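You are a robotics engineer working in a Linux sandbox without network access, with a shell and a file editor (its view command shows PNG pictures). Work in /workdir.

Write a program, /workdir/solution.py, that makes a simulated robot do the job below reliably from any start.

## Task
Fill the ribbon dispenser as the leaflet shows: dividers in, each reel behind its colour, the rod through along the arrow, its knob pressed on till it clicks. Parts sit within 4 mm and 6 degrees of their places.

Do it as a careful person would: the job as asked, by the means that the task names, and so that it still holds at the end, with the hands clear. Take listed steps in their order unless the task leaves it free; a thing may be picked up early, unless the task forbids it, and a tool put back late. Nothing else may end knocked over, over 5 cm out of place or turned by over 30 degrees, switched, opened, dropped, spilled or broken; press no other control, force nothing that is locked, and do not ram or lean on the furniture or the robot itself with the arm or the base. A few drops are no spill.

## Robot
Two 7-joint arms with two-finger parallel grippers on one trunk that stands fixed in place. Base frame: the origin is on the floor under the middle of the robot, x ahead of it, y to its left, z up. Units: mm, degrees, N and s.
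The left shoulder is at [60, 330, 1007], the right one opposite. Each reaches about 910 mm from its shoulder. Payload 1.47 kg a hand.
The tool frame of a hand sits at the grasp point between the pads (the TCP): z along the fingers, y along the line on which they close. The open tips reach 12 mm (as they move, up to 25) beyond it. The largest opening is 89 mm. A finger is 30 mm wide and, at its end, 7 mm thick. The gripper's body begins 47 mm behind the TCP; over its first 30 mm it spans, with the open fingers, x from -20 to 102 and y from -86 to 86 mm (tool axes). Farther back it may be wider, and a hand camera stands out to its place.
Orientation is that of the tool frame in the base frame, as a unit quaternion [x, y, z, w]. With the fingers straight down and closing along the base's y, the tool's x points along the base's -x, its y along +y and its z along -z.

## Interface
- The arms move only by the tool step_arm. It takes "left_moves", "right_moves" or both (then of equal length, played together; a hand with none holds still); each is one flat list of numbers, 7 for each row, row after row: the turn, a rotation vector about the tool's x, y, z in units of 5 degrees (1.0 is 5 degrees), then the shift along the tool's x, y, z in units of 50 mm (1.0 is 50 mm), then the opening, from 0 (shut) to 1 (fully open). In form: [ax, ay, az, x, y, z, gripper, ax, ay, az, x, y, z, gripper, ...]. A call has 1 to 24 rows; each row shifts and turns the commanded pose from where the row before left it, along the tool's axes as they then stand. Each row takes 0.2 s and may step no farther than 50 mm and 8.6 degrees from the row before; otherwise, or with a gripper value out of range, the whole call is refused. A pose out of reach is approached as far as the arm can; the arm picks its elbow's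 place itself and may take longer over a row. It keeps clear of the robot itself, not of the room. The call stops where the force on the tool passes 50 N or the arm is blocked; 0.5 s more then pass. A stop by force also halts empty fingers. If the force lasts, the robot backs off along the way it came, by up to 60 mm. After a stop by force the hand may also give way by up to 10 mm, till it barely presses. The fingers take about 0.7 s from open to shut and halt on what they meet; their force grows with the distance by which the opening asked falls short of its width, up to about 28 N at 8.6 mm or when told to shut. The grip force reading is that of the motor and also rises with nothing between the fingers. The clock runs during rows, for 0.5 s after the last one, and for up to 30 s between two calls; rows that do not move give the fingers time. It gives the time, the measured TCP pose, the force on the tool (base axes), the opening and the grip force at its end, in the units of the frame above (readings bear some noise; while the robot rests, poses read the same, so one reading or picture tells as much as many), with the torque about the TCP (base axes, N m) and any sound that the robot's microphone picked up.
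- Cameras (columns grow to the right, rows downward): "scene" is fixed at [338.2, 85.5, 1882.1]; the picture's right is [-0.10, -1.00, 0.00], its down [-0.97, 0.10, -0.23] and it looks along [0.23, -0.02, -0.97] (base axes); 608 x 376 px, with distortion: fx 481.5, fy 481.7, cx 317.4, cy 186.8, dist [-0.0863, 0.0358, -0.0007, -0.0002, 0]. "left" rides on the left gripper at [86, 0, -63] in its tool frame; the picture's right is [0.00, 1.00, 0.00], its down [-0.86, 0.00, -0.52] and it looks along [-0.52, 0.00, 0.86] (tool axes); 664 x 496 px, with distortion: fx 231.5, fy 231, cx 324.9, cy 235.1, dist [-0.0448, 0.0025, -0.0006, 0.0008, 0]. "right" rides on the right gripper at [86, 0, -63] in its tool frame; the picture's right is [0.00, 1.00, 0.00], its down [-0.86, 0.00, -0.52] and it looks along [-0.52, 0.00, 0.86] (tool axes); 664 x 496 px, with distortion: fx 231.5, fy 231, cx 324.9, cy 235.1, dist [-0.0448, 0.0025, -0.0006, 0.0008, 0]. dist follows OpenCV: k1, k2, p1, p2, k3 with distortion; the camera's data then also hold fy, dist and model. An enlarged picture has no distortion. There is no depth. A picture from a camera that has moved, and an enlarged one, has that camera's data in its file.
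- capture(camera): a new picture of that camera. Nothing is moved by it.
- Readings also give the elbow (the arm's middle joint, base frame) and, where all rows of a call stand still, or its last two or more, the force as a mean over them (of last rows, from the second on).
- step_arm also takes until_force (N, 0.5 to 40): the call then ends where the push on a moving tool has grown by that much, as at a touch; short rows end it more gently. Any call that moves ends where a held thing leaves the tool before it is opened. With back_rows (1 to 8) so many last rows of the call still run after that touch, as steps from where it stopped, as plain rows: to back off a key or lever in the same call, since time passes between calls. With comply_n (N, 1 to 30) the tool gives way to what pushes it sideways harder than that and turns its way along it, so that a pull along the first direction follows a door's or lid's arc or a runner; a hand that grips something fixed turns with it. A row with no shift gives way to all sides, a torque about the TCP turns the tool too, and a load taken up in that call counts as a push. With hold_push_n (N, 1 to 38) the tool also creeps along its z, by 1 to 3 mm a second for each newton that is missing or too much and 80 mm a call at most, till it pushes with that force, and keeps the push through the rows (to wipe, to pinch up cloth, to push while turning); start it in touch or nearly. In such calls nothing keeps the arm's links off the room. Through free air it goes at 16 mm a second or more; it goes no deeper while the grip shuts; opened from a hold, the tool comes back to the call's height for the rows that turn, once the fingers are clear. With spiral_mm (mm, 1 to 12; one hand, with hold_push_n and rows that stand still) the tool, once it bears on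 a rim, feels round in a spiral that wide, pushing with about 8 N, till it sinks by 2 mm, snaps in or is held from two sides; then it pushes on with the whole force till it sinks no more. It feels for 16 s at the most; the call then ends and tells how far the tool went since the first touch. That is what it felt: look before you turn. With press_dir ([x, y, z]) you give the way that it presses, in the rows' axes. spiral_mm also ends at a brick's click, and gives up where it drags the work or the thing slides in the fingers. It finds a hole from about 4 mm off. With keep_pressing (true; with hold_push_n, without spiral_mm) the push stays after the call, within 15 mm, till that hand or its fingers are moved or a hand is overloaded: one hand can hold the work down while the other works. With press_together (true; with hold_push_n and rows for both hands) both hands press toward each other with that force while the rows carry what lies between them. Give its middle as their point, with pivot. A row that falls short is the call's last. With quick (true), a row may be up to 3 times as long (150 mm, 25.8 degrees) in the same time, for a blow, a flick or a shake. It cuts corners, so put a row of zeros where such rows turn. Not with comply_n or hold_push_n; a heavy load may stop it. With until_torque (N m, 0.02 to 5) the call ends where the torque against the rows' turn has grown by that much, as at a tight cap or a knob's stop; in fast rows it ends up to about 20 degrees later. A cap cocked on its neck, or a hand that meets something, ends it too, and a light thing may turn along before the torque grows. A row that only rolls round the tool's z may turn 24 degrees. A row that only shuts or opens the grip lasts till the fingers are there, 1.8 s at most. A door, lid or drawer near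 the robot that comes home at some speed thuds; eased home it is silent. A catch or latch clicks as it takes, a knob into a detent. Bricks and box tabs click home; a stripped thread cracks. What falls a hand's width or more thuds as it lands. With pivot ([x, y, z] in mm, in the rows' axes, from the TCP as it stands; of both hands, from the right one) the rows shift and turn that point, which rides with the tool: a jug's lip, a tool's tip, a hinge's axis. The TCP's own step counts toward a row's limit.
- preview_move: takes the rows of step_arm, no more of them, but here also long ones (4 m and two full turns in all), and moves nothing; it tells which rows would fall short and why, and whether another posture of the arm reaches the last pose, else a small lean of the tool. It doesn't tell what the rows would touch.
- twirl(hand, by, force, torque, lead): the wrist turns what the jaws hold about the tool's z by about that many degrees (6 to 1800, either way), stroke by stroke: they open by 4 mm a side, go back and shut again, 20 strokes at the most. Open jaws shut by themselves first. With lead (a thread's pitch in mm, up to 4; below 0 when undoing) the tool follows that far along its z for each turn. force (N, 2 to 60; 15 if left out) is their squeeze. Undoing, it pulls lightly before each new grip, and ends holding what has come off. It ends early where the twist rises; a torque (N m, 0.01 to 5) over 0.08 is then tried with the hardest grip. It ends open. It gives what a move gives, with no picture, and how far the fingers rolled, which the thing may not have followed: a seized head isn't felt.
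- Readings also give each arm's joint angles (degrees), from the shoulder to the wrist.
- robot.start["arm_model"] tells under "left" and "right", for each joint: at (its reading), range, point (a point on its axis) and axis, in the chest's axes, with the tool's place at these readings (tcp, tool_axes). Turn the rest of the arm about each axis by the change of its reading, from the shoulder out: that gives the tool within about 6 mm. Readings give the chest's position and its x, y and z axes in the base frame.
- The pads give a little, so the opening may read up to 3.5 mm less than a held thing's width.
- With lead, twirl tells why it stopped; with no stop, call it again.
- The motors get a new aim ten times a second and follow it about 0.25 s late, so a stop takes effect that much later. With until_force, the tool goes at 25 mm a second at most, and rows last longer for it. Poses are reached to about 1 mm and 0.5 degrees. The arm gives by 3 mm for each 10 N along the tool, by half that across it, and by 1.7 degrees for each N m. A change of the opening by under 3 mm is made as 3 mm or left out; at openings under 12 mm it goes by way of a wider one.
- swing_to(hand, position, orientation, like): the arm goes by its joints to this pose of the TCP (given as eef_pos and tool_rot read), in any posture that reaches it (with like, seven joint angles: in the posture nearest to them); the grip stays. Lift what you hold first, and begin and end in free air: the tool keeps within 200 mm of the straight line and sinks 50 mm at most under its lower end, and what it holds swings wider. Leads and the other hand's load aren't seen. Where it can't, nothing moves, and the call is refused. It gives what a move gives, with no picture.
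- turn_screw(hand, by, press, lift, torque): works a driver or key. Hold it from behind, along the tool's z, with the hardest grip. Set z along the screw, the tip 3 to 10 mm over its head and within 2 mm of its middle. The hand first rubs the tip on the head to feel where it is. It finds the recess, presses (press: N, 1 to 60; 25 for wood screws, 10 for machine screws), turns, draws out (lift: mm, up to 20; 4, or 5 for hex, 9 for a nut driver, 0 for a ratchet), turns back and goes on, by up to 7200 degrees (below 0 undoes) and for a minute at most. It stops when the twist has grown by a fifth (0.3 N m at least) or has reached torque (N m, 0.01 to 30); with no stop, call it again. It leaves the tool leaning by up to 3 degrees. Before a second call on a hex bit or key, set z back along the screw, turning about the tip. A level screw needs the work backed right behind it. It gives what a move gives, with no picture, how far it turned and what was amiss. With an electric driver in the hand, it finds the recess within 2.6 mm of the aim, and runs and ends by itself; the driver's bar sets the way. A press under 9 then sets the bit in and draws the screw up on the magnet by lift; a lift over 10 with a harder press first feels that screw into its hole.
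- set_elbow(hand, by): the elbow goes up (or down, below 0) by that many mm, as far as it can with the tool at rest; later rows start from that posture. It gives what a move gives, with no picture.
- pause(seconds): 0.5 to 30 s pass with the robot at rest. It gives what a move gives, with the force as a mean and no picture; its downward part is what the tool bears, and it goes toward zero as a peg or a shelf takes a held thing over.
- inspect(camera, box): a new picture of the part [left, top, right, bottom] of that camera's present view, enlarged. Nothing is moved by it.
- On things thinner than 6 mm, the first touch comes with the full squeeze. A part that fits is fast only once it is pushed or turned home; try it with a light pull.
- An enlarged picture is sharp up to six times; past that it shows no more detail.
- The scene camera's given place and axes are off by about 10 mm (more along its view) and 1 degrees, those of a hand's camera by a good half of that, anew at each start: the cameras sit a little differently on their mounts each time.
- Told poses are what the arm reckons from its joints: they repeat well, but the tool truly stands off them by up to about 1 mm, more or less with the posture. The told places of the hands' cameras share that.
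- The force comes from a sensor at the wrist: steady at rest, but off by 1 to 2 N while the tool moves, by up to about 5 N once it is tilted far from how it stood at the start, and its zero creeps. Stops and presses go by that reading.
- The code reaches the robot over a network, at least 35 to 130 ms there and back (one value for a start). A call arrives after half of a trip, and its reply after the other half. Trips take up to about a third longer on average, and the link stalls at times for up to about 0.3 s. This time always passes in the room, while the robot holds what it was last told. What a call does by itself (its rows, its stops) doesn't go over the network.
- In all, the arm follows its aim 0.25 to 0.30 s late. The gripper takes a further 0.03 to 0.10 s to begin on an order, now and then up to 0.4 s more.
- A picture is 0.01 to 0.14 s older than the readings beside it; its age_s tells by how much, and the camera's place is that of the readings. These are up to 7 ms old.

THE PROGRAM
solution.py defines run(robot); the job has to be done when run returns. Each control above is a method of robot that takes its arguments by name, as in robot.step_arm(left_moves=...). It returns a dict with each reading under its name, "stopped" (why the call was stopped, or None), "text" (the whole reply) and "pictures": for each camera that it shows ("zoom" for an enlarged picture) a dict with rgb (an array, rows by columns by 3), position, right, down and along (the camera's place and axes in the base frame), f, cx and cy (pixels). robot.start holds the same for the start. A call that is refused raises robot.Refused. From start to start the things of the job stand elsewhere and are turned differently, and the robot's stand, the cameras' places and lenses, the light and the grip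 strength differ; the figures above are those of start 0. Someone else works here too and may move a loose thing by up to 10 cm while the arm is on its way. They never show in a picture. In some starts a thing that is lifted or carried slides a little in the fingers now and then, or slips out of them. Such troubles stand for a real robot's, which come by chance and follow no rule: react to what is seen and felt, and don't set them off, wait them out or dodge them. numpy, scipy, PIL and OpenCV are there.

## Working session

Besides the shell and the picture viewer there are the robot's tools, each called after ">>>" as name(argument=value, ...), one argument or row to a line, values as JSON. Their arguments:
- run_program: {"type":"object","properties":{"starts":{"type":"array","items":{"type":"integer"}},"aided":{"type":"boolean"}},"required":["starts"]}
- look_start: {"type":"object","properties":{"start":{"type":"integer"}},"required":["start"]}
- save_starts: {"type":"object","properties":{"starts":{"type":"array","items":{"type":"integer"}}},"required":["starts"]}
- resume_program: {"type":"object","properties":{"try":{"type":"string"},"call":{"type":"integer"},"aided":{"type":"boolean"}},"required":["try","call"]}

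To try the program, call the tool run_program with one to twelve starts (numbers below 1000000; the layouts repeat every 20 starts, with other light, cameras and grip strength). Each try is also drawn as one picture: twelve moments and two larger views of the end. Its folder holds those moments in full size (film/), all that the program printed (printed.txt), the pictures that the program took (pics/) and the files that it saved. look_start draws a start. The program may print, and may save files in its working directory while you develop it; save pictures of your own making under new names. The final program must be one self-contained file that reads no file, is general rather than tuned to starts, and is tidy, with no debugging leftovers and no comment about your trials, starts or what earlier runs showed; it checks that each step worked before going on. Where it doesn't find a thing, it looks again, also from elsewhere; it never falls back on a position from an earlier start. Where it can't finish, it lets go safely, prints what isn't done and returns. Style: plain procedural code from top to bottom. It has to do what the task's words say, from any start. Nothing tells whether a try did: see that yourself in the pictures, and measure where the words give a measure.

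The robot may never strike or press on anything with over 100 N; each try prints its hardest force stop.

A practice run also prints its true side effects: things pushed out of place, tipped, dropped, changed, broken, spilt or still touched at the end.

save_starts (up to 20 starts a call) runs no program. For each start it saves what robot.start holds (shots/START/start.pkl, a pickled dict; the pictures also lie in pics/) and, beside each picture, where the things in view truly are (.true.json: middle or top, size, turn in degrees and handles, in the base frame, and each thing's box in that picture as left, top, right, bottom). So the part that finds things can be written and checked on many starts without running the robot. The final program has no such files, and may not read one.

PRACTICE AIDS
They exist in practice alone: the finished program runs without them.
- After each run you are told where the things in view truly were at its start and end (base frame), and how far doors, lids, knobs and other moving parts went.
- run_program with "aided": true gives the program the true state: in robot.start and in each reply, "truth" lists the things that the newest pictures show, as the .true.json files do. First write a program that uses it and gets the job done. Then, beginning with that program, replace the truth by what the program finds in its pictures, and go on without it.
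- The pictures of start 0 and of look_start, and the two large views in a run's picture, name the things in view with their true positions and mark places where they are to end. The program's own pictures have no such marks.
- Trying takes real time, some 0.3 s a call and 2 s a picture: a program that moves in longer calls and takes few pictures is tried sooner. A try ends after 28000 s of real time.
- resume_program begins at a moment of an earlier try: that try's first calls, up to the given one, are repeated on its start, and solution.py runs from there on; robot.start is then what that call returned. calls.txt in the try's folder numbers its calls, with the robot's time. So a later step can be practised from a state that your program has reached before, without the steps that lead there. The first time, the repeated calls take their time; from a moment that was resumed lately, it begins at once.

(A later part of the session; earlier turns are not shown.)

```bash
cd /workdir && cat src/a_base.py src/a_model.py src/b_fit.py
```

```text
from functools import lru_cache
from itertools import product

import cv2
import numpy as np
from scipy.ndimage import binary_opening
from scipy.optimize import linear_sum_assignment
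from scipy.spatial import ConvexHull
from scipy.spatial.transform import Rotation


# ---------------------------------------------------------------- poses and shapes

def pose(at=(0, 0, 0), turn=(0, 0, 0)):
    """4 x 4 pose from a place (mm) and a rotation vector (degrees)."""
    m = np.eye(4)
    m[:3, :3] = cv2.Rodrigues(np.radians(np.array(turn, float)))[0]
    m[:3, 3] = at
    return m


def inv(m):
    return np.linalg.inv(m)


def apply(m, points):
    return np.asarray(points, float) @ m[:3, :3].T + m[:3, 3]


def turn_of(m):
    return Rotation.from_matrix(m[:3, :3]).as_rotvec(degrees=True)


def norm(v):
    return float(np.linalg.norm(v))


def unit(v):
    return np.asarray(v, float) / np.maximum(np.linalg.norm(v, axis=-1, keepdims=True), 1e-9)


def wrap(angle):
    return (angle + 180) % 360 - 180


def bearing(v):
    return float(np.degrees(np.arctan2(v[1], v[0])))


def lean_of(axis):
    """The angle between a direction and straight up."""
    return float(np.degrees(np.arccos(np.clip(axis[2], -1, 1))))


def solid(corners, gap):
    """Convex body. Each edge sample is a row: point, direction and the normals of the two faces."""
    corners = np.array(corners, float)
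    hull = ConvexHull(corners)
    edges = []
    for i, face in enumerate(hull.simplices):
        for k, j in enumerate(hull.neighbors[i]):
            n1, n2 = hull.equations[i, :3], hull.equations[j, :3]
            if j > i and n1 @ n2 < 0.99999:
                a, b = corners[np.delete(face, k)]
                count = max(1, int(norm(b - a) / gap))
                edges += [[*(a + (b - a) * (t + 0.5) / count), *unit(b - a), *n1, *n2] for t in range(count)]
    return {"corners": [corners], "planes": [np.unique(hull.equations.round(5), axis=0)], "edges": np.array(edges)}


def prism(x0, x1, outline, gap):
    return solid([(x, y, z) for x in (x0, x1) for y, z in outline], gap)


def block(x0, x1, y0, y1, z0, z1, gap=5):
    return prism(x0, x1, [(y0, z0), (y1, z0), (y1, z1), (y0, z1)], gap)


def lathe(profile, gap):
    """Round body about x from (x, radius) pairs."""
    angles = np.arange(32) * np.pi / 16
    return solid([(x, r * np.cos(a), r * np.sin(a)) for x, r in profile for a in angles], gap)


def rim(x, radius, facing):
    """The edge of a round hole about x."""
    rows = [[x, radius * np.cos(a), radius * np.sin(a), 0, -np.sin(a), np.cos(a), facing, 0, 0,
             0, -np.cos(a), -np.sin(a)] for a in np.arange(16) * np.pi / 8]
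    return {"corners": [], "planes": [], "edges": np.array(rows)}


def join(*parts):
    """One shape from several, less the edges where they meet."""
    edges = []
    for part in parts:
        free = np.ones(len(part["edges"]), bool)
        for planes in (p for other in parts if other is not part and part["planes"] for p in other["planes"]):
            free &= (part["edges"][:, :3] @ planes[:, :3].T + planes[:, 3]).max(1) > 0.02
        edges.append(part["edges"][free])
    return {"corners": [c for part in parts for c in part["corners"]],
            "planes": [p for part in parts for p in part["planes"]], "edges": np.vstack(edges)}


def lowest(shape, at):
    return float(apply(at, np.vstack(shape["corners"]))[:, 2].min())


def overlaps(shape, at, points, margin):
    """How many of the shape's pieces hold any of these points."""
    local = apply(inv(at), points)
    return sum(((local @ planes[:, :3].T + planes[:, 3]).max(1) < margin).any() for planes in shape["planes"])


def blocked(shape, points, eye):
    """Which points the shape hides from the eye, all in the shape's own axes."""
    hidden = np.zeros(len(points), bool)
    for planes in shape["planes"]:
        a = points @ planes[:, :3].T + planes[:, 3] + 0.05
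        b = planes[:, :3] @ eye + planes[:, 3] + 0.05
        t = a / np.where(a == b, 1e-9, a - b)
        enter = np.where((a > 0) & (b <= 0), t, 0).max(1)
        leave = np.where((a <= 0) & (b > 0), t, 1).min(1)
        hidden |= (enter < leave) & ~((a > 0) & (b > 0)).any(1)
    return hidden


def gripper(opening):
    """The fingers as the hand's camera sees them, and the edge of the gripper's body where their links lie behind."""
    z = tip_reach(opening)
    parts = []
    for side in (-1, 1):
        y = side * opening / 2
        pad = [(k * x, y + side * t, z - back) for t in (0.05, 2) for k in (-1, 1)
               for x, back in ((14.6, 1.8), (12.8, 0), (14.6, 35.5), (12.8, 37.3))]
        back = join(block(-16, 16, y + side * 2, y + side * 7, z - 39, z - 1.4, 1.5),
                    block(-7.8, 7.8, y + side * 7, y + side * 14, z - 39, z - 10.2, 1.5))
        back["edges"] = back["edges"][back["edges"][:, 2] > z - 27]
        parts += [solid(pad, 1.5), back]
    body = np.array([[24.45, y, -46.5, 0, 1, 0, 0, 0, -1, -1, 0, 0] for y in np.arange(-22, 22.1, 0.8)])
    return join(*parts, {"corners": [], "planes": [], "edges": body[abs(body[:, 1]) > opening / 4 + 7]})


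@lru_cache
def bulk(opening, camera=False):
    """The room that a hand takes, with a little to spare."""
    z = tip_reach(opening)
    parts = [block(-38, 26, -55, 55, -260, -45, 999)] + [block(26, 105, -28, 28, -88, -44, 999)] * camera
    for side in (-1, 1):
        y = side * opening / 2
        parts += [block(-16.8, 16.8, y - side * 0.3, y + side * 8, z - 42, z + 0.8, 999),
                  solid([(x, y + side * t, z - 9.5) for x in (-9, 9) for t in (2, 15)]
                        + [(x, side * t, -46) for x in (-19, 19) for t in (2 + opening / 5, 66 + opening / 4)], 999)]
    return {"planes": [planes for part in parts for planes in part["planes"]]}


def outposts(opening):
    """The points of a hand that would meet something first: finger tips, links, body, camera and wrist."""
    z, y = tip_reach(opening), opening / 2
    half = [(x, y + t, z) for x in (-15, -7.5, 0, 7.5, 15) for t in (1, 7)] + [(x, y + 14, z - 11) for x in (-9, 9)]
    half += [(x, 64 + y / 2, -47) for x in (-20, 20)]
    half += [(102, 25, -47), (102, 25, -85), (-45, 45, -120), (-50, 50, -250)]
    return np.array(half + [(x, -y, z) for x, y, z in half])


def tip_reach(opening):
    """How far the finger tips stand beyond the TCP; the fingers swing on 55 mm links."""
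    return float(np.sqrt(55 ** 2 - (opening / 2 - 9) ** 2) - 30.95)


# The parts. Each has its origin on the rod's line, x along that line and z up.
AXIS = 36
HALF = 120
SLOTS = (-76, -38, 0, 38, 76)
BAYS = (-95, -57, -19, 19, 57, 95)
ROD_LENGTH = 254.5
FRAME = join(
    block(-120, 120, -37, 37, -36, -26, 6),
    *[prism(k * 112, k * 120, [(-37, -26), (37, -26), (37, 6), (21, 20), (-21, 20), (-37, 6)], 4) for k in (-1, 1)],
    *[block(-112, 112, k * 32, k * 37, -26, -10.5, 6) for k in (-1, 1)],
    *[block(max(x - 16.5, -112), x + 16.5 + (x > 90) / 2, k * 27.5, k * 32, -26, -11, 4)
      for x in BAYS for k in (-1, 1)],
    *[rim(k * x, 4.5, k * facing) for x, facing in ((112, -1), (120, 1)) for k in (-1, 1)])
DIVIDER = join(prism(-2, 2, [(-28.7, -26), (28.7, -26), (30.9, -23.8), (30.9, 6), (15, 20), (-15, 20), (-30.9, 6),
                             (-30.9, -23.8)], 1.3), rim(-2, 5.5, -1), rim(2, 5.5, 1))
RACK = block(-8, 8, -33, 33, -27, -8)
REEL = join(lathe([(-10, 26), (-9, 26)], 2), lathe([(-9, 23.5), (9, 23.5)], 2), lathe([(9, 26), (10, 26)], 2),
            *[rim(k * 10, r, k) for k in (-1, 1) for r in (9, 14)])
ROD = join(lathe([(-18, 9), (-16, 11), (-1, 11), (0, 10)], 1.5),
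           lathe([(0, 4), (ROD_LENGTH - 5.5, 4), (ROD_LENGTH, 1.8)], 3))
KNOB = join(lathe([(-9.5, 10), (-8.5, 11), (7.5, 11), (9.5, 9)], 1.2), rim(-9.5, 4.9, -1))

# Colours as hue, the doubt in it, and the least and the most saturation.
COLOURS = {"mat": (149, 23, 0.15, 0.46), "wood": (36, 8.5, 0.2, 0.68), "brown": (20.5, 7, 0.18, 0.8),
           "timber": (29, 15, 0.18, 0.68), "red": (-3, 11, 0.42, 1.2), "orange": (25, 10, 0.57, 1.2),
           "yellow": (52, 13, 0.48, 1.2), "green": (131, 12, 0.33, 1.2), "blue": (219, 16, 0.32, 1.2),
           "purple": (270, 20, 0.26, 1.2)}
MAT = np.float32([0.69, 1, 0.871])
RIBBONS = ("red", "orange", "yellow", "green", "blue", "purple")
ABOUT = pose(turn=(0, 0, 180))


# ---------------------------------------------------------------- fitting shapes to pictures

COARSE = (5, 3, 2, 1.3, 0.8, 0.5, 0.3, 0.25)
FINE = (0.8, 0.5, 0.3, 0.25, 0.2)


def project(view, points):
    local = apply(inv(view["camera"]), points)
    return local[..., :2] / np.maximum(local[..., 2:], 1.0) * view["f"] + view["centre"]


def on_level(view, pixels, height):
    """Where the rays through these pixels meet a level plane."""
    flat = (np.asarray(pixels, float) - view["centre"]) / view["f"]
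    rays = np.concatenate([flat, np.ones_like(flat[..., :1])], -1) @ view["camera"][:3, :3].T
    eye = view["camera"][:3, 3]
    return eye + rays * (height - eye[2]) / np.minimum(rays[..., 2:], -0.05)


def sample(image, pixels):
    pixels = pixels.astype(np.float32)
    return cv2.remap(image, pixels[..., 0], pixels[..., 1], cv2.INTER_LINEAR, borderMode=cv2.BORDER_REPLICATE)


def tint(view, colour):
    """How surely each pixel has that colour, from 0 to 1. Brown is yellower in the shade, and pale wood in glare;
    orange is more vivid than brown. Against the frame, whose shade is brown too, the darker and redder counts more."""
    if colour not in view["tints"]:
        hue, saturation, value = cv2.split(view["hsv"])
        if colour == "black":
            sure = (0.36 - value) / 0.12
        elif colour == "finger":
            sure = (1.3 * np.percentile(value, 8) + 0.18 - value) / 0.12
        elif colour == "frame":
            sure = np.maximum(tint(view, "wood"), 0.7 * (1 - tint(view, "mat")) * (1 - tint(view, "black")))
        else:
            middle, width, least, most = COLOURS[colour]
            vivid = (saturation + 0.4 * value - 0.82) / 0.06
            limits = [(saturation - least) / 0.06, (most - saturation) / 0.06] + [vivid] * (colour == "orange")
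            if colour == "brown":
                limits += [3 - vivid, np.where(view["over frame"], (29 - hue + 8 * saturation - 12 * value) / 9, 1)]
                hue = np.clip(middle, hue - np.maximum(100 * (0.33 - value), 5 * view["over frame"]), hue)
            elif colour in ("wood", "timber"):
                hue = np.clip(middle, hue - 130 * np.maximum(value - 0.8, 0), hue)
            sure = np.min([(width - abs(wrap(hue - middle))) / 3, *limits], axis=0) + 0.5
        view["tints"][colour] = np.clip(sure, 0, 1).astype(np.float32)
    return view["tints"][colour]


def seen_edges(view, shape, at, others):
    """The shape's edge points in view, their pixels, outward normals there, and which lie on its outline."""
    eye = apply(inv(at), view["camera"][:3, 3])
    edges = shape["edges"]
    sight = unit(eye - edges[:, :3])
    front1, front2 = (edges[:, 6:9] * sight).sum(1), (edges[:, 9:] * sight).sum(1)
    sharp = (edges[:, 6:9] * edges[:, 9:]).sum(1) < 0.9
    pixels = project(view, apply(at, edges[:, :3]))
    height, width = view["rgb"].shape[:2]
    keep = ((front1 * front2 <= 0) | (sharp & (front1 > 0))) & (abs((edges[:, 3:6] * sight).sum(1)) < 0.97)
    keep &= (pixels > 4).all(1) & (pixels < (width - 5, height - 5)).all(1)
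    keep[keep] = ~blocked(shape, edges[keep, :3], eye)
    for other, where in others:
        into = inv(where) @ at
        keep[keep] = ~blocked(other, apply(into, edges[keep, :3]), apply(into, eye))
    edges, sight, pixels = edges[keep], sight[keep], pixels[keep]
    out = unit(np.cross(edges[:, 3:6], sight))
    out *= np.where((out * (edges[:, 6:9] + edges[:, 9:])).sum(1) < 0, -1, 1)[:, None]
    outline = ~blocked(shape, eye + 3 * (edges[:, :3] + 0.4 * out - eye), eye)
    normals = unit(project(view, apply(at, edges[:, :3] + 0.1 * edges[:, 3:6])) - pixels)[:, ::-1] * (1, -1)
    away = project(view, apply(at, edges[:, :3] + 0.1 * out)) - pixels
    return edges[:, :3], pixels, normals * np.where((normals * away).sum(1) < 0, -1, 1)[:, None], outline


def match_edges(view, shape, at, colour, spread, others):
    """For each edge point, how many pixels off the picture shows that edge, and how clearly."""
    points, pixels, normals, outline = seen_edges(view, shape, at, others)
    keep = outline | (spread < 1.1)
    if keep.sum() < 4:
        return None
    points, pixels, normals, outline = points[keep], pixels[keep], normals[keep], outline[keep]
    zoom = view["f"] / np.median(np.linalg.norm(apply(at, points) - view["camera"][:3, 3], axis=1))
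    width = max(spread * zoom, 1.0)
    steps = np.arange(-int(2.5 * width) - 5, int(2.5 * width) + 6)
    line = pixels[:, None] + normals[:, None] * steps[:, None]
    along = (normals[:, ::-1] * (1, -1))[:, None]
    rgb = sum(sample(view["rgb"], line + k * along) for k in (-1.5, 0, 1.5)) / 3
    slope = np.linalg.norm(rgb[:, 4:-2] - rgb[:, 2:-4], axis=2)
    clear = slope / (slope + 0.06 * (rgb[:, 3:-3].mean(2) + 30))
    own, mat = sample(tint(view, colour), line), sample(tint(view, "mat"), line)
    contrast = np.maximum(own[:, :-6] - own[:, 6:], 0.6 * (mat[:, 6:] - mat[:, :-6]) * (colour != "frame"))
    if colour == "brown":
        light = rgb.sum(2) + 1
        contrast = np.maximum(contrast, own[:, :-6] * np.minimum(3 - 3 * light[:, :-6] / light[:, 6:], 0.7))
    clear *= np.where(outline[:, None], 0.15 + np.clip(contrast, 0, 0.85), 0.6)
    clear[:, 1:-1] *= (slope[:, 1:-1] >= slope[:, 2:]) & (slope[:, 1:-1] > slope[:, :-2])
    best = 1 + (clear * np.exp(-0.5 * (steps[3:-3] / width) ** 2))[:, 1:-1].argmax(1)
    rows = np.arange(len(points))
    a, b, c = (slope[rows, best + k] for k in (-1, 0, 1))
    offset = steps[3:-3][best] + np.clip(0.5 * (a - c) / np.minimum(a - 2 * b + c, -1e-6), -0.5, 0.5)
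    return {"points": points, "pixels": pixels, "normals": normals, "outline": outline, "offset": offset,
            "clear": clear[rows, best], "width": np.full(len(rows), width), "zoom": np.full(len(rows), zoom)}


def fit(sights, at, freedom, colour, spreads, others=()):
    """Refine a pose from (view, shape) pairs. Freedom is the doubt in its own x, y, z, then in the turns about them.
    Gives the pose and the share of its outline that the pictures bear out."""
    freedom = np.maximum(np.array(freedom, float), 1e-4)
    x = np.zeros(6)
    for spread in spreads:
        now = at @ pose(x[:3], x[3:])
        nudged = [at @ pose(y[:3], y[3:]) for y in x + 0.01 * np.eye(6)]
        found = []
        for view, shape in sights:
            m = match_edges(view, shape, now, colour, spread, [*others, *view["hidden by"]])
            if m:
                m["rate"] = np.stack([((project(view, apply(n, m["points"])) - m["pixels"]) * m["normals"]).sum(1)
                                      for n in nudged], 1) / 0.01
                found.append(m)
        if not found:
            return now, 0.0
        m = {key: np.concatenate([f[key] for f in found]) for key in found[0]}
        step = np.zeros(6)
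        for cut in (2.5, 1.5, 1.0, 0.8, 0.8, 0.8):
            miss = m["offset"] - m["rate"] @ step
            weight = m["clear"] ** 2 / (1 + (miss / (cut * m["width"])) ** 2) ** 2 / m["width"] ** 2
            normal = m["rate"].T @ (m["rate"] * weight[:, None]) + np.diag(freedom ** -2)
            step = np.linalg.solve(normal, m["rate"].T @ (weight * m["offset"]) - x / freedom ** 2)
        x += step
    good = (m["clear"] > 0.25) & (abs(miss) < np.maximum(0.6 * m["zoom"], 1.2))
    return at @ pose(x[:3], x[3:]), float(good[m["outline"]].sum() / max(m["outline"].sum(), 8))


def best_fit(sights, tries, freedom, colour, others=()):
    """The best fit from several guesses; a later guess has to be clearly better."""
    fits = [fit(sights, guess, freedom, colour, COARSE, others) for guess in tries]
    return next(f for f in fits if f[1] >= max(share for _, share in fits) - 0.04)


def silhouette(view, shape, at, corner, size):
    mask = np.zeros(size[::-1], np.uint8)
    for corners in shape["corners"]:
        outline = cv2.convexHull(np.int32(16 * (project(view, apply(at, corners)) - corner)))
        cv2.fillConvexPoly(mask, outline, 1, shift=4)
    return mask


def rummage(views, shape, colour, around, others):
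    """Search at random about a place for poses whose silhouettes cover much of the colour and little else.
    Many groups of poses improve side by side. Gives the best of each, best first."""
    chance = np.random.default_rng(0)
    hull = ConvexHull(np.vstack(shape["corners"]))
    faces = hull.points[hull.simplices]
    areas = np.linalg.norm(np.cross(faces[:, 1] - faces[:, 0], faces[:, 2] - faces[:, 0]), axis=1)
    drawn = np.searchsorted(np.cumsum(areas), (np.arange(240) + 0.5) / 240 * areas.sum())
    points, normals = np.einsum("pk,pkj->pj", chance.dirichlet((1, 1, 1), 240), faces[drawn]), hull.equations[drawn, :3]
    images = [tint(view, colour) - 0.8 * cv2.blur(tint(view, colour), (121, 121)) - 0.2 for view in views]
    for (view, image), (other, at) in product(zip(views, images), others):
        image[silhouette(view, other, at, 0, view["size"]) > 0] *= other is FRAME
    groups, each = 48, 40
    turns, places = np.tile(np.eye(3), (groups, 1, 1)), np.tile(around, (groups, 1))
    for size in (12, 6, 5, 4, 3, 3, 2, 2, 1.5, 1.5, 1, 1):
        steps = chance.normal(0, size, (groups * each, 6)) * (np.arange(groups * each) % each > 0)[:, None]
        turns = Rotation.from_rotvec(steps[:, 3:] * (0.05 if size < 12 else 1)).as_matrix() @ turns.repeat(each, 0)
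        places = places.repeat(each, 0) + steps[:, :3]
        world = points @ turns.transpose(0, 2, 1) + places[:, None]
        scores = -np.clip(STATE["table"] - 1 - world[..., 2], 0, 3).sum(1)
        for view, image in zip(views, images):
            facing = np.einsum("nj,njk->nk", unit(view["camera"][:3, 3] - places), turns) @ normals.T
            scores += (np.maximum(facing, 0) * sample(image, project(view, world))).sum(1)
        best = scores.reshape(groups, each).argmax(1) + np.arange(groups) * each
        turns, places, scores = turns[best], places[best], scores[best]
    return [pose(places[k], turn_of(turns[k])) for k in np.argsort(-scores)]


def likeness(view, image, shape, at, reach):
    """Slide the shape level, by up to reach pixels, to where its silhouette best covers the image's bright part."""
    pixels = project(view, apply(at, np.vstack(shape["corners"])))
    corner = pixels.min(0).astype(int) - 4
    size = np.minimum(pixels.max(0).astype(int) + 6 - corner, 500)
    inner = silhouette(view, shape, at, corner, size)
    ring = cv2.dilate(inner, np.ones((7, 7), np.uint8)) - inner
    window = cv2.warpAffine(image, np.float32(np.c_[np.eye(2), reach - corner]), tuple(size + 2 * reach))
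    pattern = np.float32(inner / max(inner.sum(), 1) - ring / max(ring.sum(), 1))
    _, score, _, place = cv2.minMaxLoc(cv2.matchTemplate(window, pattern, cv2.TM_CCORR))
    origin = project(view, at[:3, 3]) + place - reach
    return score, pose(on_level(view, origin, at[2, 3]) - at[:3, 3]) @ at
```

```bash
cd /workdir && cat src/c_robot.py
```

```text
# ---------------------------------------------------------------- the robot

HANDS = ("left", "right")
SIDE = {"left": 1, "right": -1}
OTHER = {"left": "right", "right": "left"}
MOUNT = pose((86, 0, -63), (0, -31.17, 0)) @ pose(turn=(0, 0, 90))
STATE = {}


def call(name, **arguments):
    try:
        reply = getattr(STATE["robot"], name)(**arguments)
    except STATE["robot"].Refused as refusal:
        raise RuntimeError(f"{name} was refused: {refusal}") from refusal
    STATE["reading"].update(reply)
    return reply


def reading(hand, what):
    return STATE["reading"][f"{hand}_{what}"]


def tool(hand):
    return pose(reading(hand, "eef_pos"), Rotation.from_quat(reading(hand, "tool_rot")).as_rotvec(degrees=True))


def aimed(at, heading, pitch=0):
    """Tool pose with the fingers down and the camera toward the heading; pitch leans the fingers that way."""
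    return pose(at, (0, 0, heading)) @ pose(turn=(180, 0, 0)) @ pose(turn=(0, pitch, 0))


def grasp(tips, heading, pitch, width):
    """The tool pose that has the finger tips at that place once they are shut on that width."""
    return aimed(tips, heading, pitch) @ pose((0, 0, -tip_reach(width)))


def shifted(m, by):
    return pose(by) @ m


def heading_of(m):
    return bearing(m[:3, 1]) + 90


def from_shoulder(hand, m):
    return m[:3, 3] - (60, SIDE[hand] * 330, 1007)


def twist(hand, m):
    """About how far the last joint stands from the middle of its range."""
    return wrap(heading_of(m) - bearing(from_shoulder(hand, m)))


def stretch(hand, m):
    """How far the arm has to stretch for a tool pose; it ends at about 640."""
    wrist = from_shoulder(hand, m) - 247 * m[:3, 2]
    along = wrist @ m[:3, 2]
    return float(np.hypot(along, norm(wrist - along * m[:3, 2]) - 76))


def chain(hand, angles):
    """The tool pose at these joint angles, and a point on each joint's axis with its direction."""
    start = STATE["robot"].start
    model = start["arm_model"][hand]
    m, end = pose(start["chest position"]), pose(model["tcp"])
    m[:3, :3], end[:3, :3] = np.transpose(start["chest axes"]), np.transpose(model["tool_axes"])
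    points, axes = [], []
    for point, axis, change in zip(np.array(model["point"]), unit(model["axis"]), np.subtract(angles, model["at"])):
        points.append(apply(m, point))
        axes.append(m[:3, :3] @ axis)
        m = m @ pose(point, axis * change) @ pose(-point)
    return m @ end, np.array(points), np.array(axes)


def posture(hand, goal):
    """Joint angles for a tool pose with the elbow up, or None if there are none."""
    side = SIDE[hand]
    angles = np.array([-side * bearing(from_shoulder(hand, goal)), 20, 0, 110, 0, 55, side * twist(hand, goal)])
    for _ in range(25):
        m, points, axes = chain(hand, angles)
        miss = np.r_[goal[:3, 3] - m[:3, 3], 4 * turn_of(goal @ inv(m))]
        rate = np.vstack([np.radians(np.cross(axes, m[:3, 3] - points)).T, 4 * axes.T])
        pull = np.array([0, 0, 0.05, 0, 0.005, 0, 0])
        step = np.linalg.solve(rate.T @ rate + np.diag(pull + 0.02), rate.T @ miss - pull * angles)
        angles = angles + step / max(1, abs(step).max() / 20)
    low, high = np.transpose(STATE["robot"].start["arm_model"][hand]["range"])
    return angles if norm(miss) < 3 and (angles > low + 5).all() and (angles < high - 5).all() else None


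def aim(hand):
    """The pose that the arm was last told, from which its next rows count."""
    return STATE["aim"][hand]


def note_aim(hand, told):
    """Keep track of the told pose, drawn toward the reading so that errors don't add up. True if the arm got there."""
    off = inv(told) @ tool(hand)
    there = norm(off[:3, 3]) < 3 and norm(turn_of(off)) < 1.5
    STATE["aim"][hand] = told @ pose(off[:3, 3] / 2, turn_of(off) / 2) if there else tool(hand)
    return there


def route(hand, start, heading, goals, step):
    """The poses along straight lines through the goals, turning from that heading the way that the wrist allows."""
    way = [start]
    for goal in goals:
        start, end = way[-1], bearing(from_shoulder(hand, goal)) + twist(hand, goal)
        lean = pose(turn=(0, 0, -heading)) @ start
        change = turn_of(inv(lean) @ pose(turn=(0, 0, -end)) @ goal)
        count = int(np.ceil(max(norm((goal - start)[:3, 3]) / step, (abs(end - heading) + norm(change)) / 8, 1)))
        for share in np.arange(1, count + 1) / count:
            way.append(pose(turn=(0, 0, heading + (end - heading) * share)) @ lean @ pose(turn=change * share))
            way[-1][:3, 3] = (start + (goal - start) * share)[:3, 3]
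        heading = end
    return way


def move(hand, *goals, opening=None, step=45, rest=2, **options):
    """Go through the goals and stand still for some rows. True if the hand got to the last goal."""
    if opening is not None:
        STATE["opening"][hand] = float(np.clip(opening / 89, 0, 1))
    middle = bearing(from_shoulder(hand, aim(hand))) + SIDE[hand] * reading(hand, "joint angles")[6]
    way = route(hand, aim(hand), middle + wrap(heading_of(aim(hand)) - middle), goals, step)
    way += way[-1:] * rest
    for first in range(0, len(way) - 1, 24):
        part = way[first:first + 25]
        rows = [inv(a) @ b for a, b in zip(part, part[1:])]
        flat = [float(v) for row in rows for v in (*turn_of(row) / 5, *row[:3, 3] / 50, STATE["opening"][hand])]
        reply = call("step_arm", **{f"{hand}_moves": flat}, **options)
        STATE["heard"] += reply["text"]
        if reply["stopped"]:
            fine = [shifted(a, (b - a)[:3, 3] * t) for a, b in zip(part, part[1:]) for t in np.linspace(0, 1, 30)]
            note_aim(hand, min(fine, key=lambda m: norm((m - tool(hand))[:3, 3])))
            return False
        if not note_aim(hand, part[-1]) and norm((part[-1] - tool(hand))[:3, 3]) > 10:
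            return False
    return norm((way[-1] - tool(hand))[:3, 3]) < 3


def go(hand, *goals, **options):
    """A move that has to get there."""
    if not move(hand, *goals, **options):
        raise RuntimeError(f"the {hand} hand was stopped, or lost what it held")


def jaws(hand, opening):
    move(hand, opening=opening, rest=3)
    return reading(hand, "gripper_width")


def above(m):
    """The same tool pose at a height where nothing stands."""
    return shifted(m, (0, 0, max(0, STATE["table"] + 165 - m[2, 3])))


def reaches(hand, goal):
    """Whether the arm gets to this tool pose and to above it, with its wrist bent and clear of the trunk."""
    x, y, _ = apply(goal, (0, 0, -247))
    if not 175 < stretch(hand, goal) < 630 or (x < 250 and SIDE[hand] * y < 150):
        return False
    return all(angles is not None and angles[5] > 5 for angles in (posture(hand, m) for m in (goal, above(goal))))


def failures(m):
    """How often something went wrong at about this tool pose."""
    return sum(norm((m - old)[:3, 3]) < 15 and norm(turn_of(inv(old) @ m)) < 25 for old in STATE["failed"])


def setbacks(m):
    """How often, up to four times, something went wrong near this place."""
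    return min(sum(norm((old - m)[:3, 3]) < 60 for old in STATE["failed"]), 4)


def crossing(hand, start, goal):
    """The poses by which the arm gets across, turning on the way, after it or before. It must not run out of reach,
    swing against the wall or straighten its wrist."""
    heading = bearing(from_shoulder(hand, start)) + twist(hand, start)
    for goals in ([goal], [shifted(start, (goal - start)[:3, 3]), goal], [shifted(goal, (start - goal)[:3, 3]), goal]):
        way = route(hand, start, heading, goals, 60)
        if all(170 < stretch(hand, m) < 633 and apply(m, outposts(60))[:, 1].max() < STATE["wall"] for m in way):
            bends = [90 if angles is None else angles[5] for angles in (posture(hand, m) for m in (*way[::2], goal))]
            if min(bends) > min(13, bends[0] - 2, bends[-1] - 2):
                return way
    return []


def swing(hand, goal):
    """Go by the joints to a pose in free air, ending with the elbow up."""
    call("swing_to", hand=hand, position=goal[:3, 3].tolist(), like=posture(hand, goal).tolist(),
         orientation=Rotation.from_matrix(goal[:3, :3]).as_quat().tolist())
    if not note_aim(hand, goal):
        raise RuntimeError(f"the {hand} arm was stopped on its way")


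def travel(hand, goal, opening=None):
    """With an empty hand: go up to where nothing stands, across by the joints, and down to the goal."""
    start, end = above(aim(hand)), above(goal)
    angles = posture(hand, end)
    if angles is None or posture(hand, goal) is None:
        raise RuntimeError(f"the {hand} arm does not reach {goal[:3, 3].round()}")
    if norm((goal - aim(hand))[:3, 3]) < 2 and norm(turn_of(inv(goal) @ aim(hand))) < 1:
        return None if opening in (None, 89 * STATE["opening"][hand]) else jaws(hand, opening)
    STATE["failed"].append(goal)
    if start[2, 3] > aim(hand)[2, 3] + 3:
        move(hand, start, rest=0)
    if norm((end - start)[:3, 3]) > 60 or abs(angles - reading(hand, "joint angles")).max() > 25:
        swing(hand, end)
    go(hand, end, goal, opening=opening, step=35)
    STATE["failed"].pop()


def park(hand):
    travel(hand, aimed((430, STATE["workplace"][1, 3] / 2 + SIDE[hand] * 460, 1000), 0, 10))


def viewpoint(target, heading, slope, distance, upward=5):
    """The tool pose from which the camera sees the target along that heading, sloping so far from straight down.
    It keeps far enough for the fingers to clear what stands on the table."""
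    m, sight = aimed((0, 0, 0), heading, slope + upward), aimed((0, 0, 0), heading, slope)[:3, 2]
    distance = max(distance, (target[2] - STATE["table"] - 192) / sight[2])
    return shifted(m, target - distance * sight - apply(m, MOUNT[:3, 3]))


def look(hand, shape=None, at=None, margin=15, box=(0, 0, 664, 496)):
    """A picture from the hand's camera, enlarged on a shape if one is given."""
    now = tool(hand)
    camera = now @ STATE["mount"][hand]
    if shape is not None:
        lens = STATE["robot"].start["pictures"][hand]
        points = apply(inv(camera) @ at, np.vstack(shape["corners"]))
        flat = points[:, :2] / np.maximum(points[:, 2:], 20)
        flat *= np.maximum(1 - 0.04 * (flat ** 2).sum(1, keepdims=True), 0.8)
        flat = flat * lens["f"] + (lens["cx"], lens["cy"])
        spare = margin * lens["f"] / max(points[:, 2].mean(), 20)
        low, high = np.clip(flat.min(0) - spare, 0, (664, 496)), np.clip(flat.max(0) + spare, 0, (664, 496))
        half = np.clip(max((high - low) / (4, 3)), 28, 165) * np.array([2, 1.5])
        middle = np.clip((low + high) / 2, half, (664, 496) - half)
        box = (*middle - half, *middle + half)
    picture = call("inspect", camera=hand, box=[int(v) for v in box])["pictures"]["zoom"]
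    rgb = picture["rgb"].astype(np.float32) / STATE["white"][hand]
    view = {"rgb": cv2.GaussianBlur(rgb, (0, 0), 0.8), "tints": {}, "size": np.array(rgb.shape[1::-1]),
            "hsv": cv2.cvtColor(cv2.GaussianBlur(rgb, (0, 0), 1.2) / 255, cv2.COLOR_RGB2HSV),
            "f": picture["f"], "centre": np.array([picture["cx"], picture["cy"]]), "camera": camera,
            "hidden by": [(bulk(reading(h, "gripper_width")), tool(h)) for h in HANDS]}
    return {**view, "over frame": silhouette(view, FRAME, STATE["frame"], 0, view["size"]) > 0}


def calibrate(hand):
    """Find how the camera sits on the hand from the fingers in its pictures, and its colour cast from the green mat."""
    for place in ((540, 230, 980), (500, 130, 1020), (520, 350, 1020)):
        travel(hand, aimed(np.array(place) * (1, SIDE[hand], 1), 0, 35))
        view = look(hand)
        hue, saturation, _ = cv2.split(view["hsv"])
        green = view["rgb"][(abs(hue - 145) < 50) & (abs(saturation - 0.32) < 0.18)]
        if len(green) < 5000:
            continue
        cast = np.median(green, axis=0) / MAT
        STATE["white"][hand] *= cast / cast.mean()
        sights = []
        for opening, box in ((89, (130, 215, 530, 495)), (45, (190, 240, 470, 450)), (13, (130, 215, 530, 495)),
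                             (13, (220, 250, 440, 415))):
            width = jaws(hand, opening)
            sights.append(({**look(hand, box=box), "camera": MOUNT, "hidden by": []}, gripper(width)))
        at, _ = fit(sights[:3], np.eye(4), (6, 6, 6, 0, 0, 0), "finger", (8, 6, 4, 3, 2))
        at, share = fit(sights, at, (4, 4, 4, 0.7, 0.7, 0.7), "finger", (3, 2, 1.2, 1.2, 0.6, 0.4, 0.3, 0.2, 0.2, 0.2))
        if share > 0.6 and norm(turn_of(at)) < 2.3:
            STATE["mount"][hand] = inv(at) @ MOUNT
            return
    raise RuntimeError(f"the {hand} camera does not show its fingers and the mat clearly")
```

```bash
cd /workdir && cat src/d_find.py
```

```text
# ---------------------------------------------------------------- finding things

# For each kind of part: which hand puts it in, with which grip on what width; its width across, its play in the seat
# and how far from there along the rod's line it comes free; the ways in which it may lie about; how else it can be
# pinched (the middle, closing along y, the width and how far the tips go past it), and be put on the mat.
KINDS = {
    "divider": {"shape": DIVIDER, "colour": "brown", "hand": "left", "grip": grasp((0, 0, -6), 90, 15, 4),
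                "width": 4, "across": 61.8, "play": (2, 1, 1, 1, 2, 1), "entry": 0,
                "tilts": (0, 90, 25, 45, 65), "spins": (0, 90, 180, 270), "step": 15, "patch": (10, 18, 0.12),
                "pinches": ((pose((0, 0, -6)), 61.8, 3), (pose((0, 0, -3), (0, 0, 90)), 4, 0),
                            (pose((0, 0, -3), (90, 0, 0)), 46, 3)),
                "rests": ((0, 0, 0), (0, 90, 0), (0, -90, 0), (90, 0, 0), (-90, 0, 0))},
    "reel": {"shape": REEL, "hand": "right", "grip": grasp((0, 0, -8.5), 180, 0, 52),
             "width": 52, "across": 52, "play": (3, 1, 1, 0, 3, 4), "entry": 0,
             "tilts": (0, 90, 22, 45, 68), "spins": (0,), "step": 15, "patch": (10, 18, 0.12),
             "pinches": ((pose(), 52, 11), (pose(turn=(0, 0, 90)), 20, 3)),
             "rests": ((0, 0, 0), (0, 90, 0), (0, -90, 0))},
    "rod": {"shape": ROD, "colour": "timber", "hand": "left", "grip": grasp((-7, 0, -8), 180, 0, 22),
            "width": 22, "across": 22, "play": (3, 0.5, 0.5, 0, 0.2, 0.2), "entry": -ROD_LENGTH - 25,
            "tilts": (0,), "spins": (0,), "step": 3, "patch": (5, 10, 0.6), "pinches": (), "rests": ()},
    "knob": {"shape": KNOB, "colour": "brown", "hand": "right", "grip": grasp((8, 0, -5.3), 180, 15, 22),
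             "width": 22, "across": 22, "play": (3, 0.5, 0.5, 0, 1, 1), "entry": 24,
             "tilts": (0, 90, 45), "spins": (0,), "step": 15, "patch": (5, 13, 0.5),
             "pinches": ((pose(), 22, 5),), "rests": ((0, 0, 0), (0, 90, 0), (0, -90, 0))},
    "frame": {"shape": FRAME, "colour": "frame", "width": 74, "tilts": (0,), "spins": (0,), "step": 4,
              "patch": (30, 90, 0.12)}}
CELL = 4
GRID = np.stack(np.meshgrid(np.arange(100, 1000, CELL), np.arange(-900, 900, CELL), indexing="ij"), -1)


def new_part(name, kind, x, y, **more):
    """A part with its seat along the frame, and the place across the table where the search for it begins."""
    near = np.array([STATE["front"] + 170, y])
    return {**KINDS[kind], "name": name, "kind": kind, "seat": pose((x, 0, 0)), "near": near, "nudges": 0, **more}


def cells(points):
    index = np.round((points[..., :2] - GRID[0, 0]) / CELL).astype(int)
    return tuple(np.moveaxis(np.clip(index, 0, np.array(GRID.shape[:2]) - 1), -1, 0))


def over_frame(points, margin):
    """Which points lie over the frame, or that near to it."""
    local = (points[..., :2] - STATE["frame"][:2, 3]) @ STATE["frame"][:2, :2]
    return (abs(local) < (HALF + margin, 37 + margin)).all(-1)


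def in_line(margin):
    """The cells of the table over which the rod comes in and the knob is put on."""
    local = apply(inv(STATE["workplace"]), np.dstack([GRID, np.full(GRID.shape[:2], STATE["table"])]))
    return (abs(local[..., 1]) < margin) & (-HALF - ROD_LENGTH - 80 < local[..., 0]) & (local[..., 0] < HALF + 60)


def assembly(but=None):
    """The shapes and poses of the frame and of what sits in it, and of what the hands hold."""
    things = [(part, STATE["frame"] @ part["seat"]) for part in STATE["seated"].values()]
    things += [(part, tool(hand) @ held) for hand, (part, held) in STATE["held"].items()]
    return [(part["shape"], at) for part, at in things if part["name"] != but]


def overlook(hand, y, box=(90, 0, 574, 363)):
    """Look down on the table. Note by the colours how high things stand: mat, tray floor, rims and racks, or parts."""
    park(OTHER[hand])
    travel(hand, aimed((STATE["front"] + 120, y, STATE["table"] + 280), 0, 15), 89)
    view = look(hand, box=box)
    points = np.dstack([GRID, np.full(GRID.shape[:2], STATE["table"])])
    pixels = project(view, points)
    seen = ((pixels > 20) & (pixels < view["size"] - 20)).all(2)
    for shape, at in view["hidden by"]:
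        seen[seen] = ~blocked(shape, apply(inv(at), points[seen]), apply(inv(at), view["camera"][:3, 3]))
    tall = cv2.GaussianBlur(np.max([tint(view, colour) for colour in ("brown", *RIBBONS)], axis=0), (0, 0), 2)
    mat, (_, saturation, value) = tint(view, "mat") > 0.5, cv2.split(view["hsv"])
    bright = value > 1.2 * value[mat].sum() / max(mat.sum(), 1)
    low = np.float32(np.select([mat, saturation > 0.18, bright], [0, 29, 14], 3))
    STATE["heights"][seen] = np.where(sample(tall, pixels) > 0.3, 62, cv2.medianBlur(sample(low, pixels), 3))[seen]
    return view


def survey():
    """Find the table's front edge, its end at the wall, and the foot of the leaflet; look again if little was seen."""
    mat = np.zeros(GRID.shape[:2], bool)
    for _ in range(3):
        for hand in HANDS:
            overlook(hand, SIDE[hand] * 230, (0, 0, 664, 496))
            mat |= cv2.morphologyEx(np.uint8(STATE["heights"] < 1), cv2.MORPH_OPEN, np.ones((3, 3), np.uint8)) > 0
        STATE["heights"] = np.where(mat, 0, np.maximum(STATE["heights"], 3))
        x, y = GRID[mat].T
        if (abs(y) < 150).sum() < 200:
            raise RuntimeError("the mat is not to be seen")
        ends = [x[y == line].max() for line in np.unique(y[abs(y) < 150])]
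        STATE.update(front=np.percentile(x, 0.5) - 15, wall=np.percentile(y, 99.5), back=np.percentile(ends, 30))
        if STATE["back"] > STATE["front"] + 320:
            break


def guesses(view, part):
    """For each patch of the part's colour on the table, the poses whose silhouettes suit it best.
    The rod is looked for by its brown head; what has fallen into the frame comes first."""
    image = tint(view, part["colour"]).copy()
    for shape, at in assembly(part["name"]) if part["kind"] != "frame" else ():
        if shape is not FRAME:
            image[silhouette(view, shape, at, 0, view["size"]) > 0] = 0
    sign = {"frame": tint(view, "timber"), "rod": image * tint(view, "brown")}.get(part["kind"], image)
    blur, reach, least = part["patch"]
    heat = cv2.GaussianBlur(sign, (0, 0), blur)
    peaks = np.argwhere((heat == cv2.dilate(heat, np.ones((2 * blur + 1,) * 2, np.uint8))) & (heat > least))
    turns = [pose(turn=(0, 0, yaw)) @ pose(turn=(0, tilt, 0)) @ pose(turn=(spin, 0, 0))
             for tilt in part["tilts"] for spin in part["spins"] for yaw in range(0, 360, part["step"])]
    turns = [shifted(m, (0, 0, STATE["table"] + 3 - lowest(part["shape"], m))) for m in turns]
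    found = []
    for x, y, _ in on_level(view, peaks[:, ::-1], STATE["table"] + 25):
        if STATE["front"] < x < STATE["back"] + 20 and y < STATE["wall"]:
            tried = [likeness(view, image, part["shape"], shifted(m, (x, y, 0)), reach) for m in turns]
            tried.sort(key=lambda t: -t[0] - 0.08 * rests(t[1]))
            if tried[0][0] > 0.35:
                poses = [at for score, at in tried if score > 0.6 * tried[0][0]]
                stray = part["kind"] != "frame" and over_frame(poses[0][:3, 3], 0)
                found.append((tried[0][0] + 0.4 * stray - norm(part["near"] - (x, y)) / 600, poses))
    return [poses for _, poses in sorted(found, key=lambda f: -f[0])]


def rests(at, within=3):
    """Whether a part stands upright or lies flat, rather than leans."""
    return max(at[2, 2], abs(at[2, 0])) > np.cos(np.radians(within))


def levelled(at):
    """The nearest pose that stands upright or lies flat."""
    axis = max(at[:3, 2], at[:3, 0], -at[:3, 0], key=lambda a: a[2])
    return pose(at[:3, 3], unit(np.cross(axis, (0, 0, 1))) * lean_of(axis)) @ pose(turn=turn_of(at))


def doubt(part, at, level):
    """The freedom of a fit, in the part's axes. What rests on something keeps near its height and stays level."""
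    if part["kind"] == "rod":
        return level, level, level / 2, 0, 3, level / 2
    if not rests(at):
        return np.full(6, level)
    upward = abs(at[2, :3])
    return (*level - (level - 2.5) * upward, *0.5 + level * 0.7 * upward)


def hiders(part, at):
    """What may hide a part: the assembly, and the rack of a standing divider."""
    return assembly(part["name"]) + [(RACK, at)] * int(part["kind"] == "divider" and at[2, 2] > 0.95)


def judge(views, part, guess):
    """Fit a guess to the views; what comes out nearly level is tried again as level.
    Gives the pose and a score that is high where all of it is seen and makes sense."""
    at, share = fit([(view, part["shape"]) for view in views], guess, doubt(part, guess, 12), part["colour"],
                    (8,) + COARSE, hiders(part, guess))
    if rests(at, 6) and not rests(guess):
        return judge(views, part, levelled(at))
    points = apply(at, part["shape"]["edges"][:, :3])
    pixels = project(views[0], points)
    share *= min(1, 0.3 + ((pixels > 0) & (pixels < views[0]["size"])).all(1).mean())
    if part["kind"] == "rod":
        head = silhouette(views[0], KNOB, at @ pose((-9, 0, 0)), 0, views[0]["size"]) > 0
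        share *= min(1, 1.4 * tint(views[0], "brown")[head].sum() / max(head.sum(), 1))
    possible = -6 < lowest(part["shape"], at) - STATE["table"] < 70
    for shape, m in assembly(part["name"]) if part["kind"] != "frame" else ():
        possible &= not overlaps(shape, m, points, -3) and (shape is not part["shape"] or norm((m - at)[:3, 3]) > 8)
    return at, possible * (share + 0.1 * rests(guess))


def recognise(views, part, poses):
    """Judge the best few unlike poses. While none is plainly right, try more: slid along, nearer, in any attitude.
    The knob looks much the same from all sides, so it is always tried turned too."""
    found = [judge(views, part, guess) for guess in unlike(poses)]
    if part["kind"] == "knob":
        at = max(found, key=lambda f: f[1])[0]
        found += [judge(views, part, pose(at[:3, 3], (0, 0, yaw))) for yaw in range(0, 180, 30)]
    for last in (False, True):
        at, score = max(found, key=lambda f: f[1])
        if score > 0.97:
            break
        if part["kind"] == "frame":
            tries = [at @ pose((x, 0, 0)) for x in (-13, 13, -26, 26, -39, 39)]
        elif last and part["rests"]:
            tries = unlike(rummage(views, part["shape"], part["colour"], at[:3, 3], assembly(part["name"])))
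        else:
            ways = [(at, -7), (at, 7), (at, 14), (levelled(at), 0), (levelled(at), 14)]
            tries = [shifted(m, d * unit((views[0]["camera"] - m)[:3, 3])) for m, d in ways]
        found += [judge(views, part, guess) for guess in tries]
    return max(found, key=lambda f: f[1])


def unlike(poses):
    """The first few poses that are turned differently."""
    chosen = []
    for at in poses:
        if len(chosen) < 6 and all(abs(at[:3, 0] @ m[:3, 0]) < 0.95 or abs(at[:3, 2] @ m[:3, 2]) < 0.9 for m in chosen):
            chosen.append(at)
    return chosen


def review(view, part, at):
    """Fit a part again to a close view. It has to be where it was found; what leans needs the earlier views too."""
    others = hiders(part, at)
    alone, share = fit([(view, part["shape"])], at, doubt(part, at, 4), part["colour"], COARSE[1:], others)
    if rests(at):
        return alone, share
    sights = [(v, part["shape"]) for v in (view, *STATE["views"])]
    return fit(sights, at, doubt(part, at, 4), part["colour"], COARSE[2:], others)[0], share


def find(part):
    """Search the table for a part, beginning where it should be, and see it from two sides."""
    places = part["near"][1] + np.array([70, -100, 240, -270, 410, -440, 580, -610, 750])
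    for y in dict.fromkeys(np.clip(places, -600, STATE["wall"] - 130)):
        hand = "left" if y > 0 else "right"
        for poses in guesses(overlook(hand, y), part)[:4]:
            views = [look(hand, part["shape"], poses[0], 25)]
            at, share = recognise(views, part, poses)
            if share < 0.45:
                continue
            seen_from = views[0]["camera"][1, 3] - at[1, 3]
            aside = at[1, 3] + 95 * (-np.sign(seen_from) if abs(seen_from) > 40 else SIDE[hand])
            aside = aside if aside < STATE["wall"] - 110 else at[1, 3] - 95
            move(hand, aimed((STATE["front"] + 100, aside, STATE["table"] + 190), 0, 15))
            views.append(look(hand, part["shape"], at, 25))
            at, share = recognise(views, part, [at] + poses)
            if share > 0.62:
                part["near"], STATE["views"] = at[:2, 3], views
                return at
            overlook(hand, y)
    raise RuntimeError(f"the {part['name']} is not to be found")


def fit_frame(views, spreads=COARSE):
    freedom = (4, 4, 1, 0.15, 0.15, 3) if spreads is COARSE else (1, 1, 1, 0.15, 0.15, 0.5)
    return fit([(view, FRAME) for view in views], STATE["frame"], freedom, "frame", spreads, assembly("frame"))


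def sight_frame(hand, before, margin):
    """Look at the frame where it stood; it may have slid along. Gives the view, its pose and how well that fits."""
    view = look(hand, FRAME, before, margin)
    for reach in (16, 48):
        tries = [before @ pose((x, 0, 0)) for x in sorted(range(-reach, reach + 1, 8), key=abs)]
        at, share = best_fit([(view, FRAME)], tries, (4, 4, 1, 0.15, 0.15, 3), "frame", assembly("frame"))
        if share > 0.75:
            break
    return view, at, share


def locate_frame(hand, least=0.6):
    """Fit the frame where it was last seen; it has to be there still."""
    view, at, share = sight_frame(hand, STATE["frame"], 28)
    if share < least:
        raise RuntimeError("the frame is not where it was")
    STATE["frame"] = at
    return view


def witness(hand, shape, at):
    """A close picture by the free hand, its camera placed by the frame so that it agrees with the other arm's."""
    frame = STATE["frame"]
    views = [locate_frame(hand), look(hand, shape, at, 22)]
    offset = frame @ inv(fit_frame(views, FINE)[0])
    if norm(apply(offset, frame[:3, 3]) - frame[:3, 3]) > 5:
        raise RuntimeError("the two cameras see the frame at different places")
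    STATE["frame"] = frame
    return [{**view, "camera": offset @ view["camera"]} for view in views]


def vantages(target, ways, distance):
    """Each hand and tool pose from which the target can be seen in one of these ways: heading, slope and upward."""
    places = [viewpoint(target, heading, slope, distance, upward) for heading, slope, upward in ways]
    hands = [next((hand for hand in (HANDS if m[1, 3] > 0 else HANDS[::-1]) if reaches(hand, m)), None) for m in places]
    return [(hand, m) for hand, m in zip(hands, places) if hand and not snags(m, 89, STATE["heights"]) + failures(m)]


def read_label():
    """Read the frame's -y side. Gives the colours along its x and which way the arrow points, or None."""
    heading = bearing(STATE["frame"][:3, 1])
    ways = ((heading, 45, 15), (heading + 180, -46, 33), (heading + 180, -36, 30), (heading, 35, 15))
    for hand, place in vantages(apply(STATE["frame"], (0, -37, -20)), ways, 230)[:2]:
        park(OTHER[hand])
        travel(hand, place, 89)
        view = locate_frame(hand, 0.45)
        spots = np.array([(x, -37, z) for x in (-8, -4, 0, 4, 8) for z in (-22, -20, -18)])
        pixels = project(view, apply(STATE["frame"], spots + np.outer(BAYS, (1, 0, 0))[:, None]))
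        rgb = np.median(sample(view["rgb"], pixels), axis=1)
        hue, saturation, _ = cv2.cvtColor(rgb[None], cv2.COLOR_RGB2HSV)[0].T
        misses = abs(wrap(hue[:, None] - [COLOURS[colour][0] for colour in RIBBONS]))
        order = linear_sum_assignment(misses ** 2)[1]
        if misses[range(6), order].max() > 20 or saturation.min() < 0.25:
            continue
        spots = np.array([(x, -37, z) for z in np.arange(-35, -26, 0.5) for x in (37, 38, 39, 40, 41)])
        ends = sample(view["hsv"], project(view, apply(STATE["frame"], [spots * (k, 1, 1) for k in (1, -1)])))[..., 2]
        ink = 1 - ends.mean(1) / np.percentile(ends, 90, axis=1)
        if abs(ink[0] - ink[1]) > 0.06:
            return [RIBBONS[i] for i in order], np.sign(ink[0] - ink[1])
    return None


def face_hole(part, at):
    """Look at the ends of the lying knob, as far as a camera gets to them, and turn its pose so the hole is at -x."""
    if abs(at[2, 0]) > 0.6:
        return at
    votes = []
    for sign, end in ((1, at), (-1, at @ ABOUT)):
        ways = [(bearing(end[:3, 0]) + turn, slope, upward) for turn, slope, upward in
                ((0, 40, 5), (180, -38, 30), (25, 40, 5), (-25, 40, 5), (0, 28, 5), (135, -40, 30), (225, -40, 30))]
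        for hand, place in vantages(at[:3, 3], ways, 220)[:1]:
            park(OTHER[hand])
            travel(hand, place, 89)
            view = look(hand, KNOB, end, 15)
            end, share = fit([(view, KNOB)], end, (4, 4, 3, 0, 2, 6), "brown", COARSE, assembly(part["name"]))
            rings = [[(-9.5, r * np.cos(a), r * np.sin(a)) for a in np.linspace(0, np.pi, 9)] for r in (2.5, 7.2)]
            middle, ring = np.median(sample(view["hsv"], project(view, apply(end, rings)))[..., 2], axis=1)
            votes += [sign * (0.72 - middle / ring)] * (share > 0.4)
    if not votes:
        raise RuntimeError("the knob's ends are not to be seen")
    return at if sum(votes) > 0 else at @ ABOUT
```

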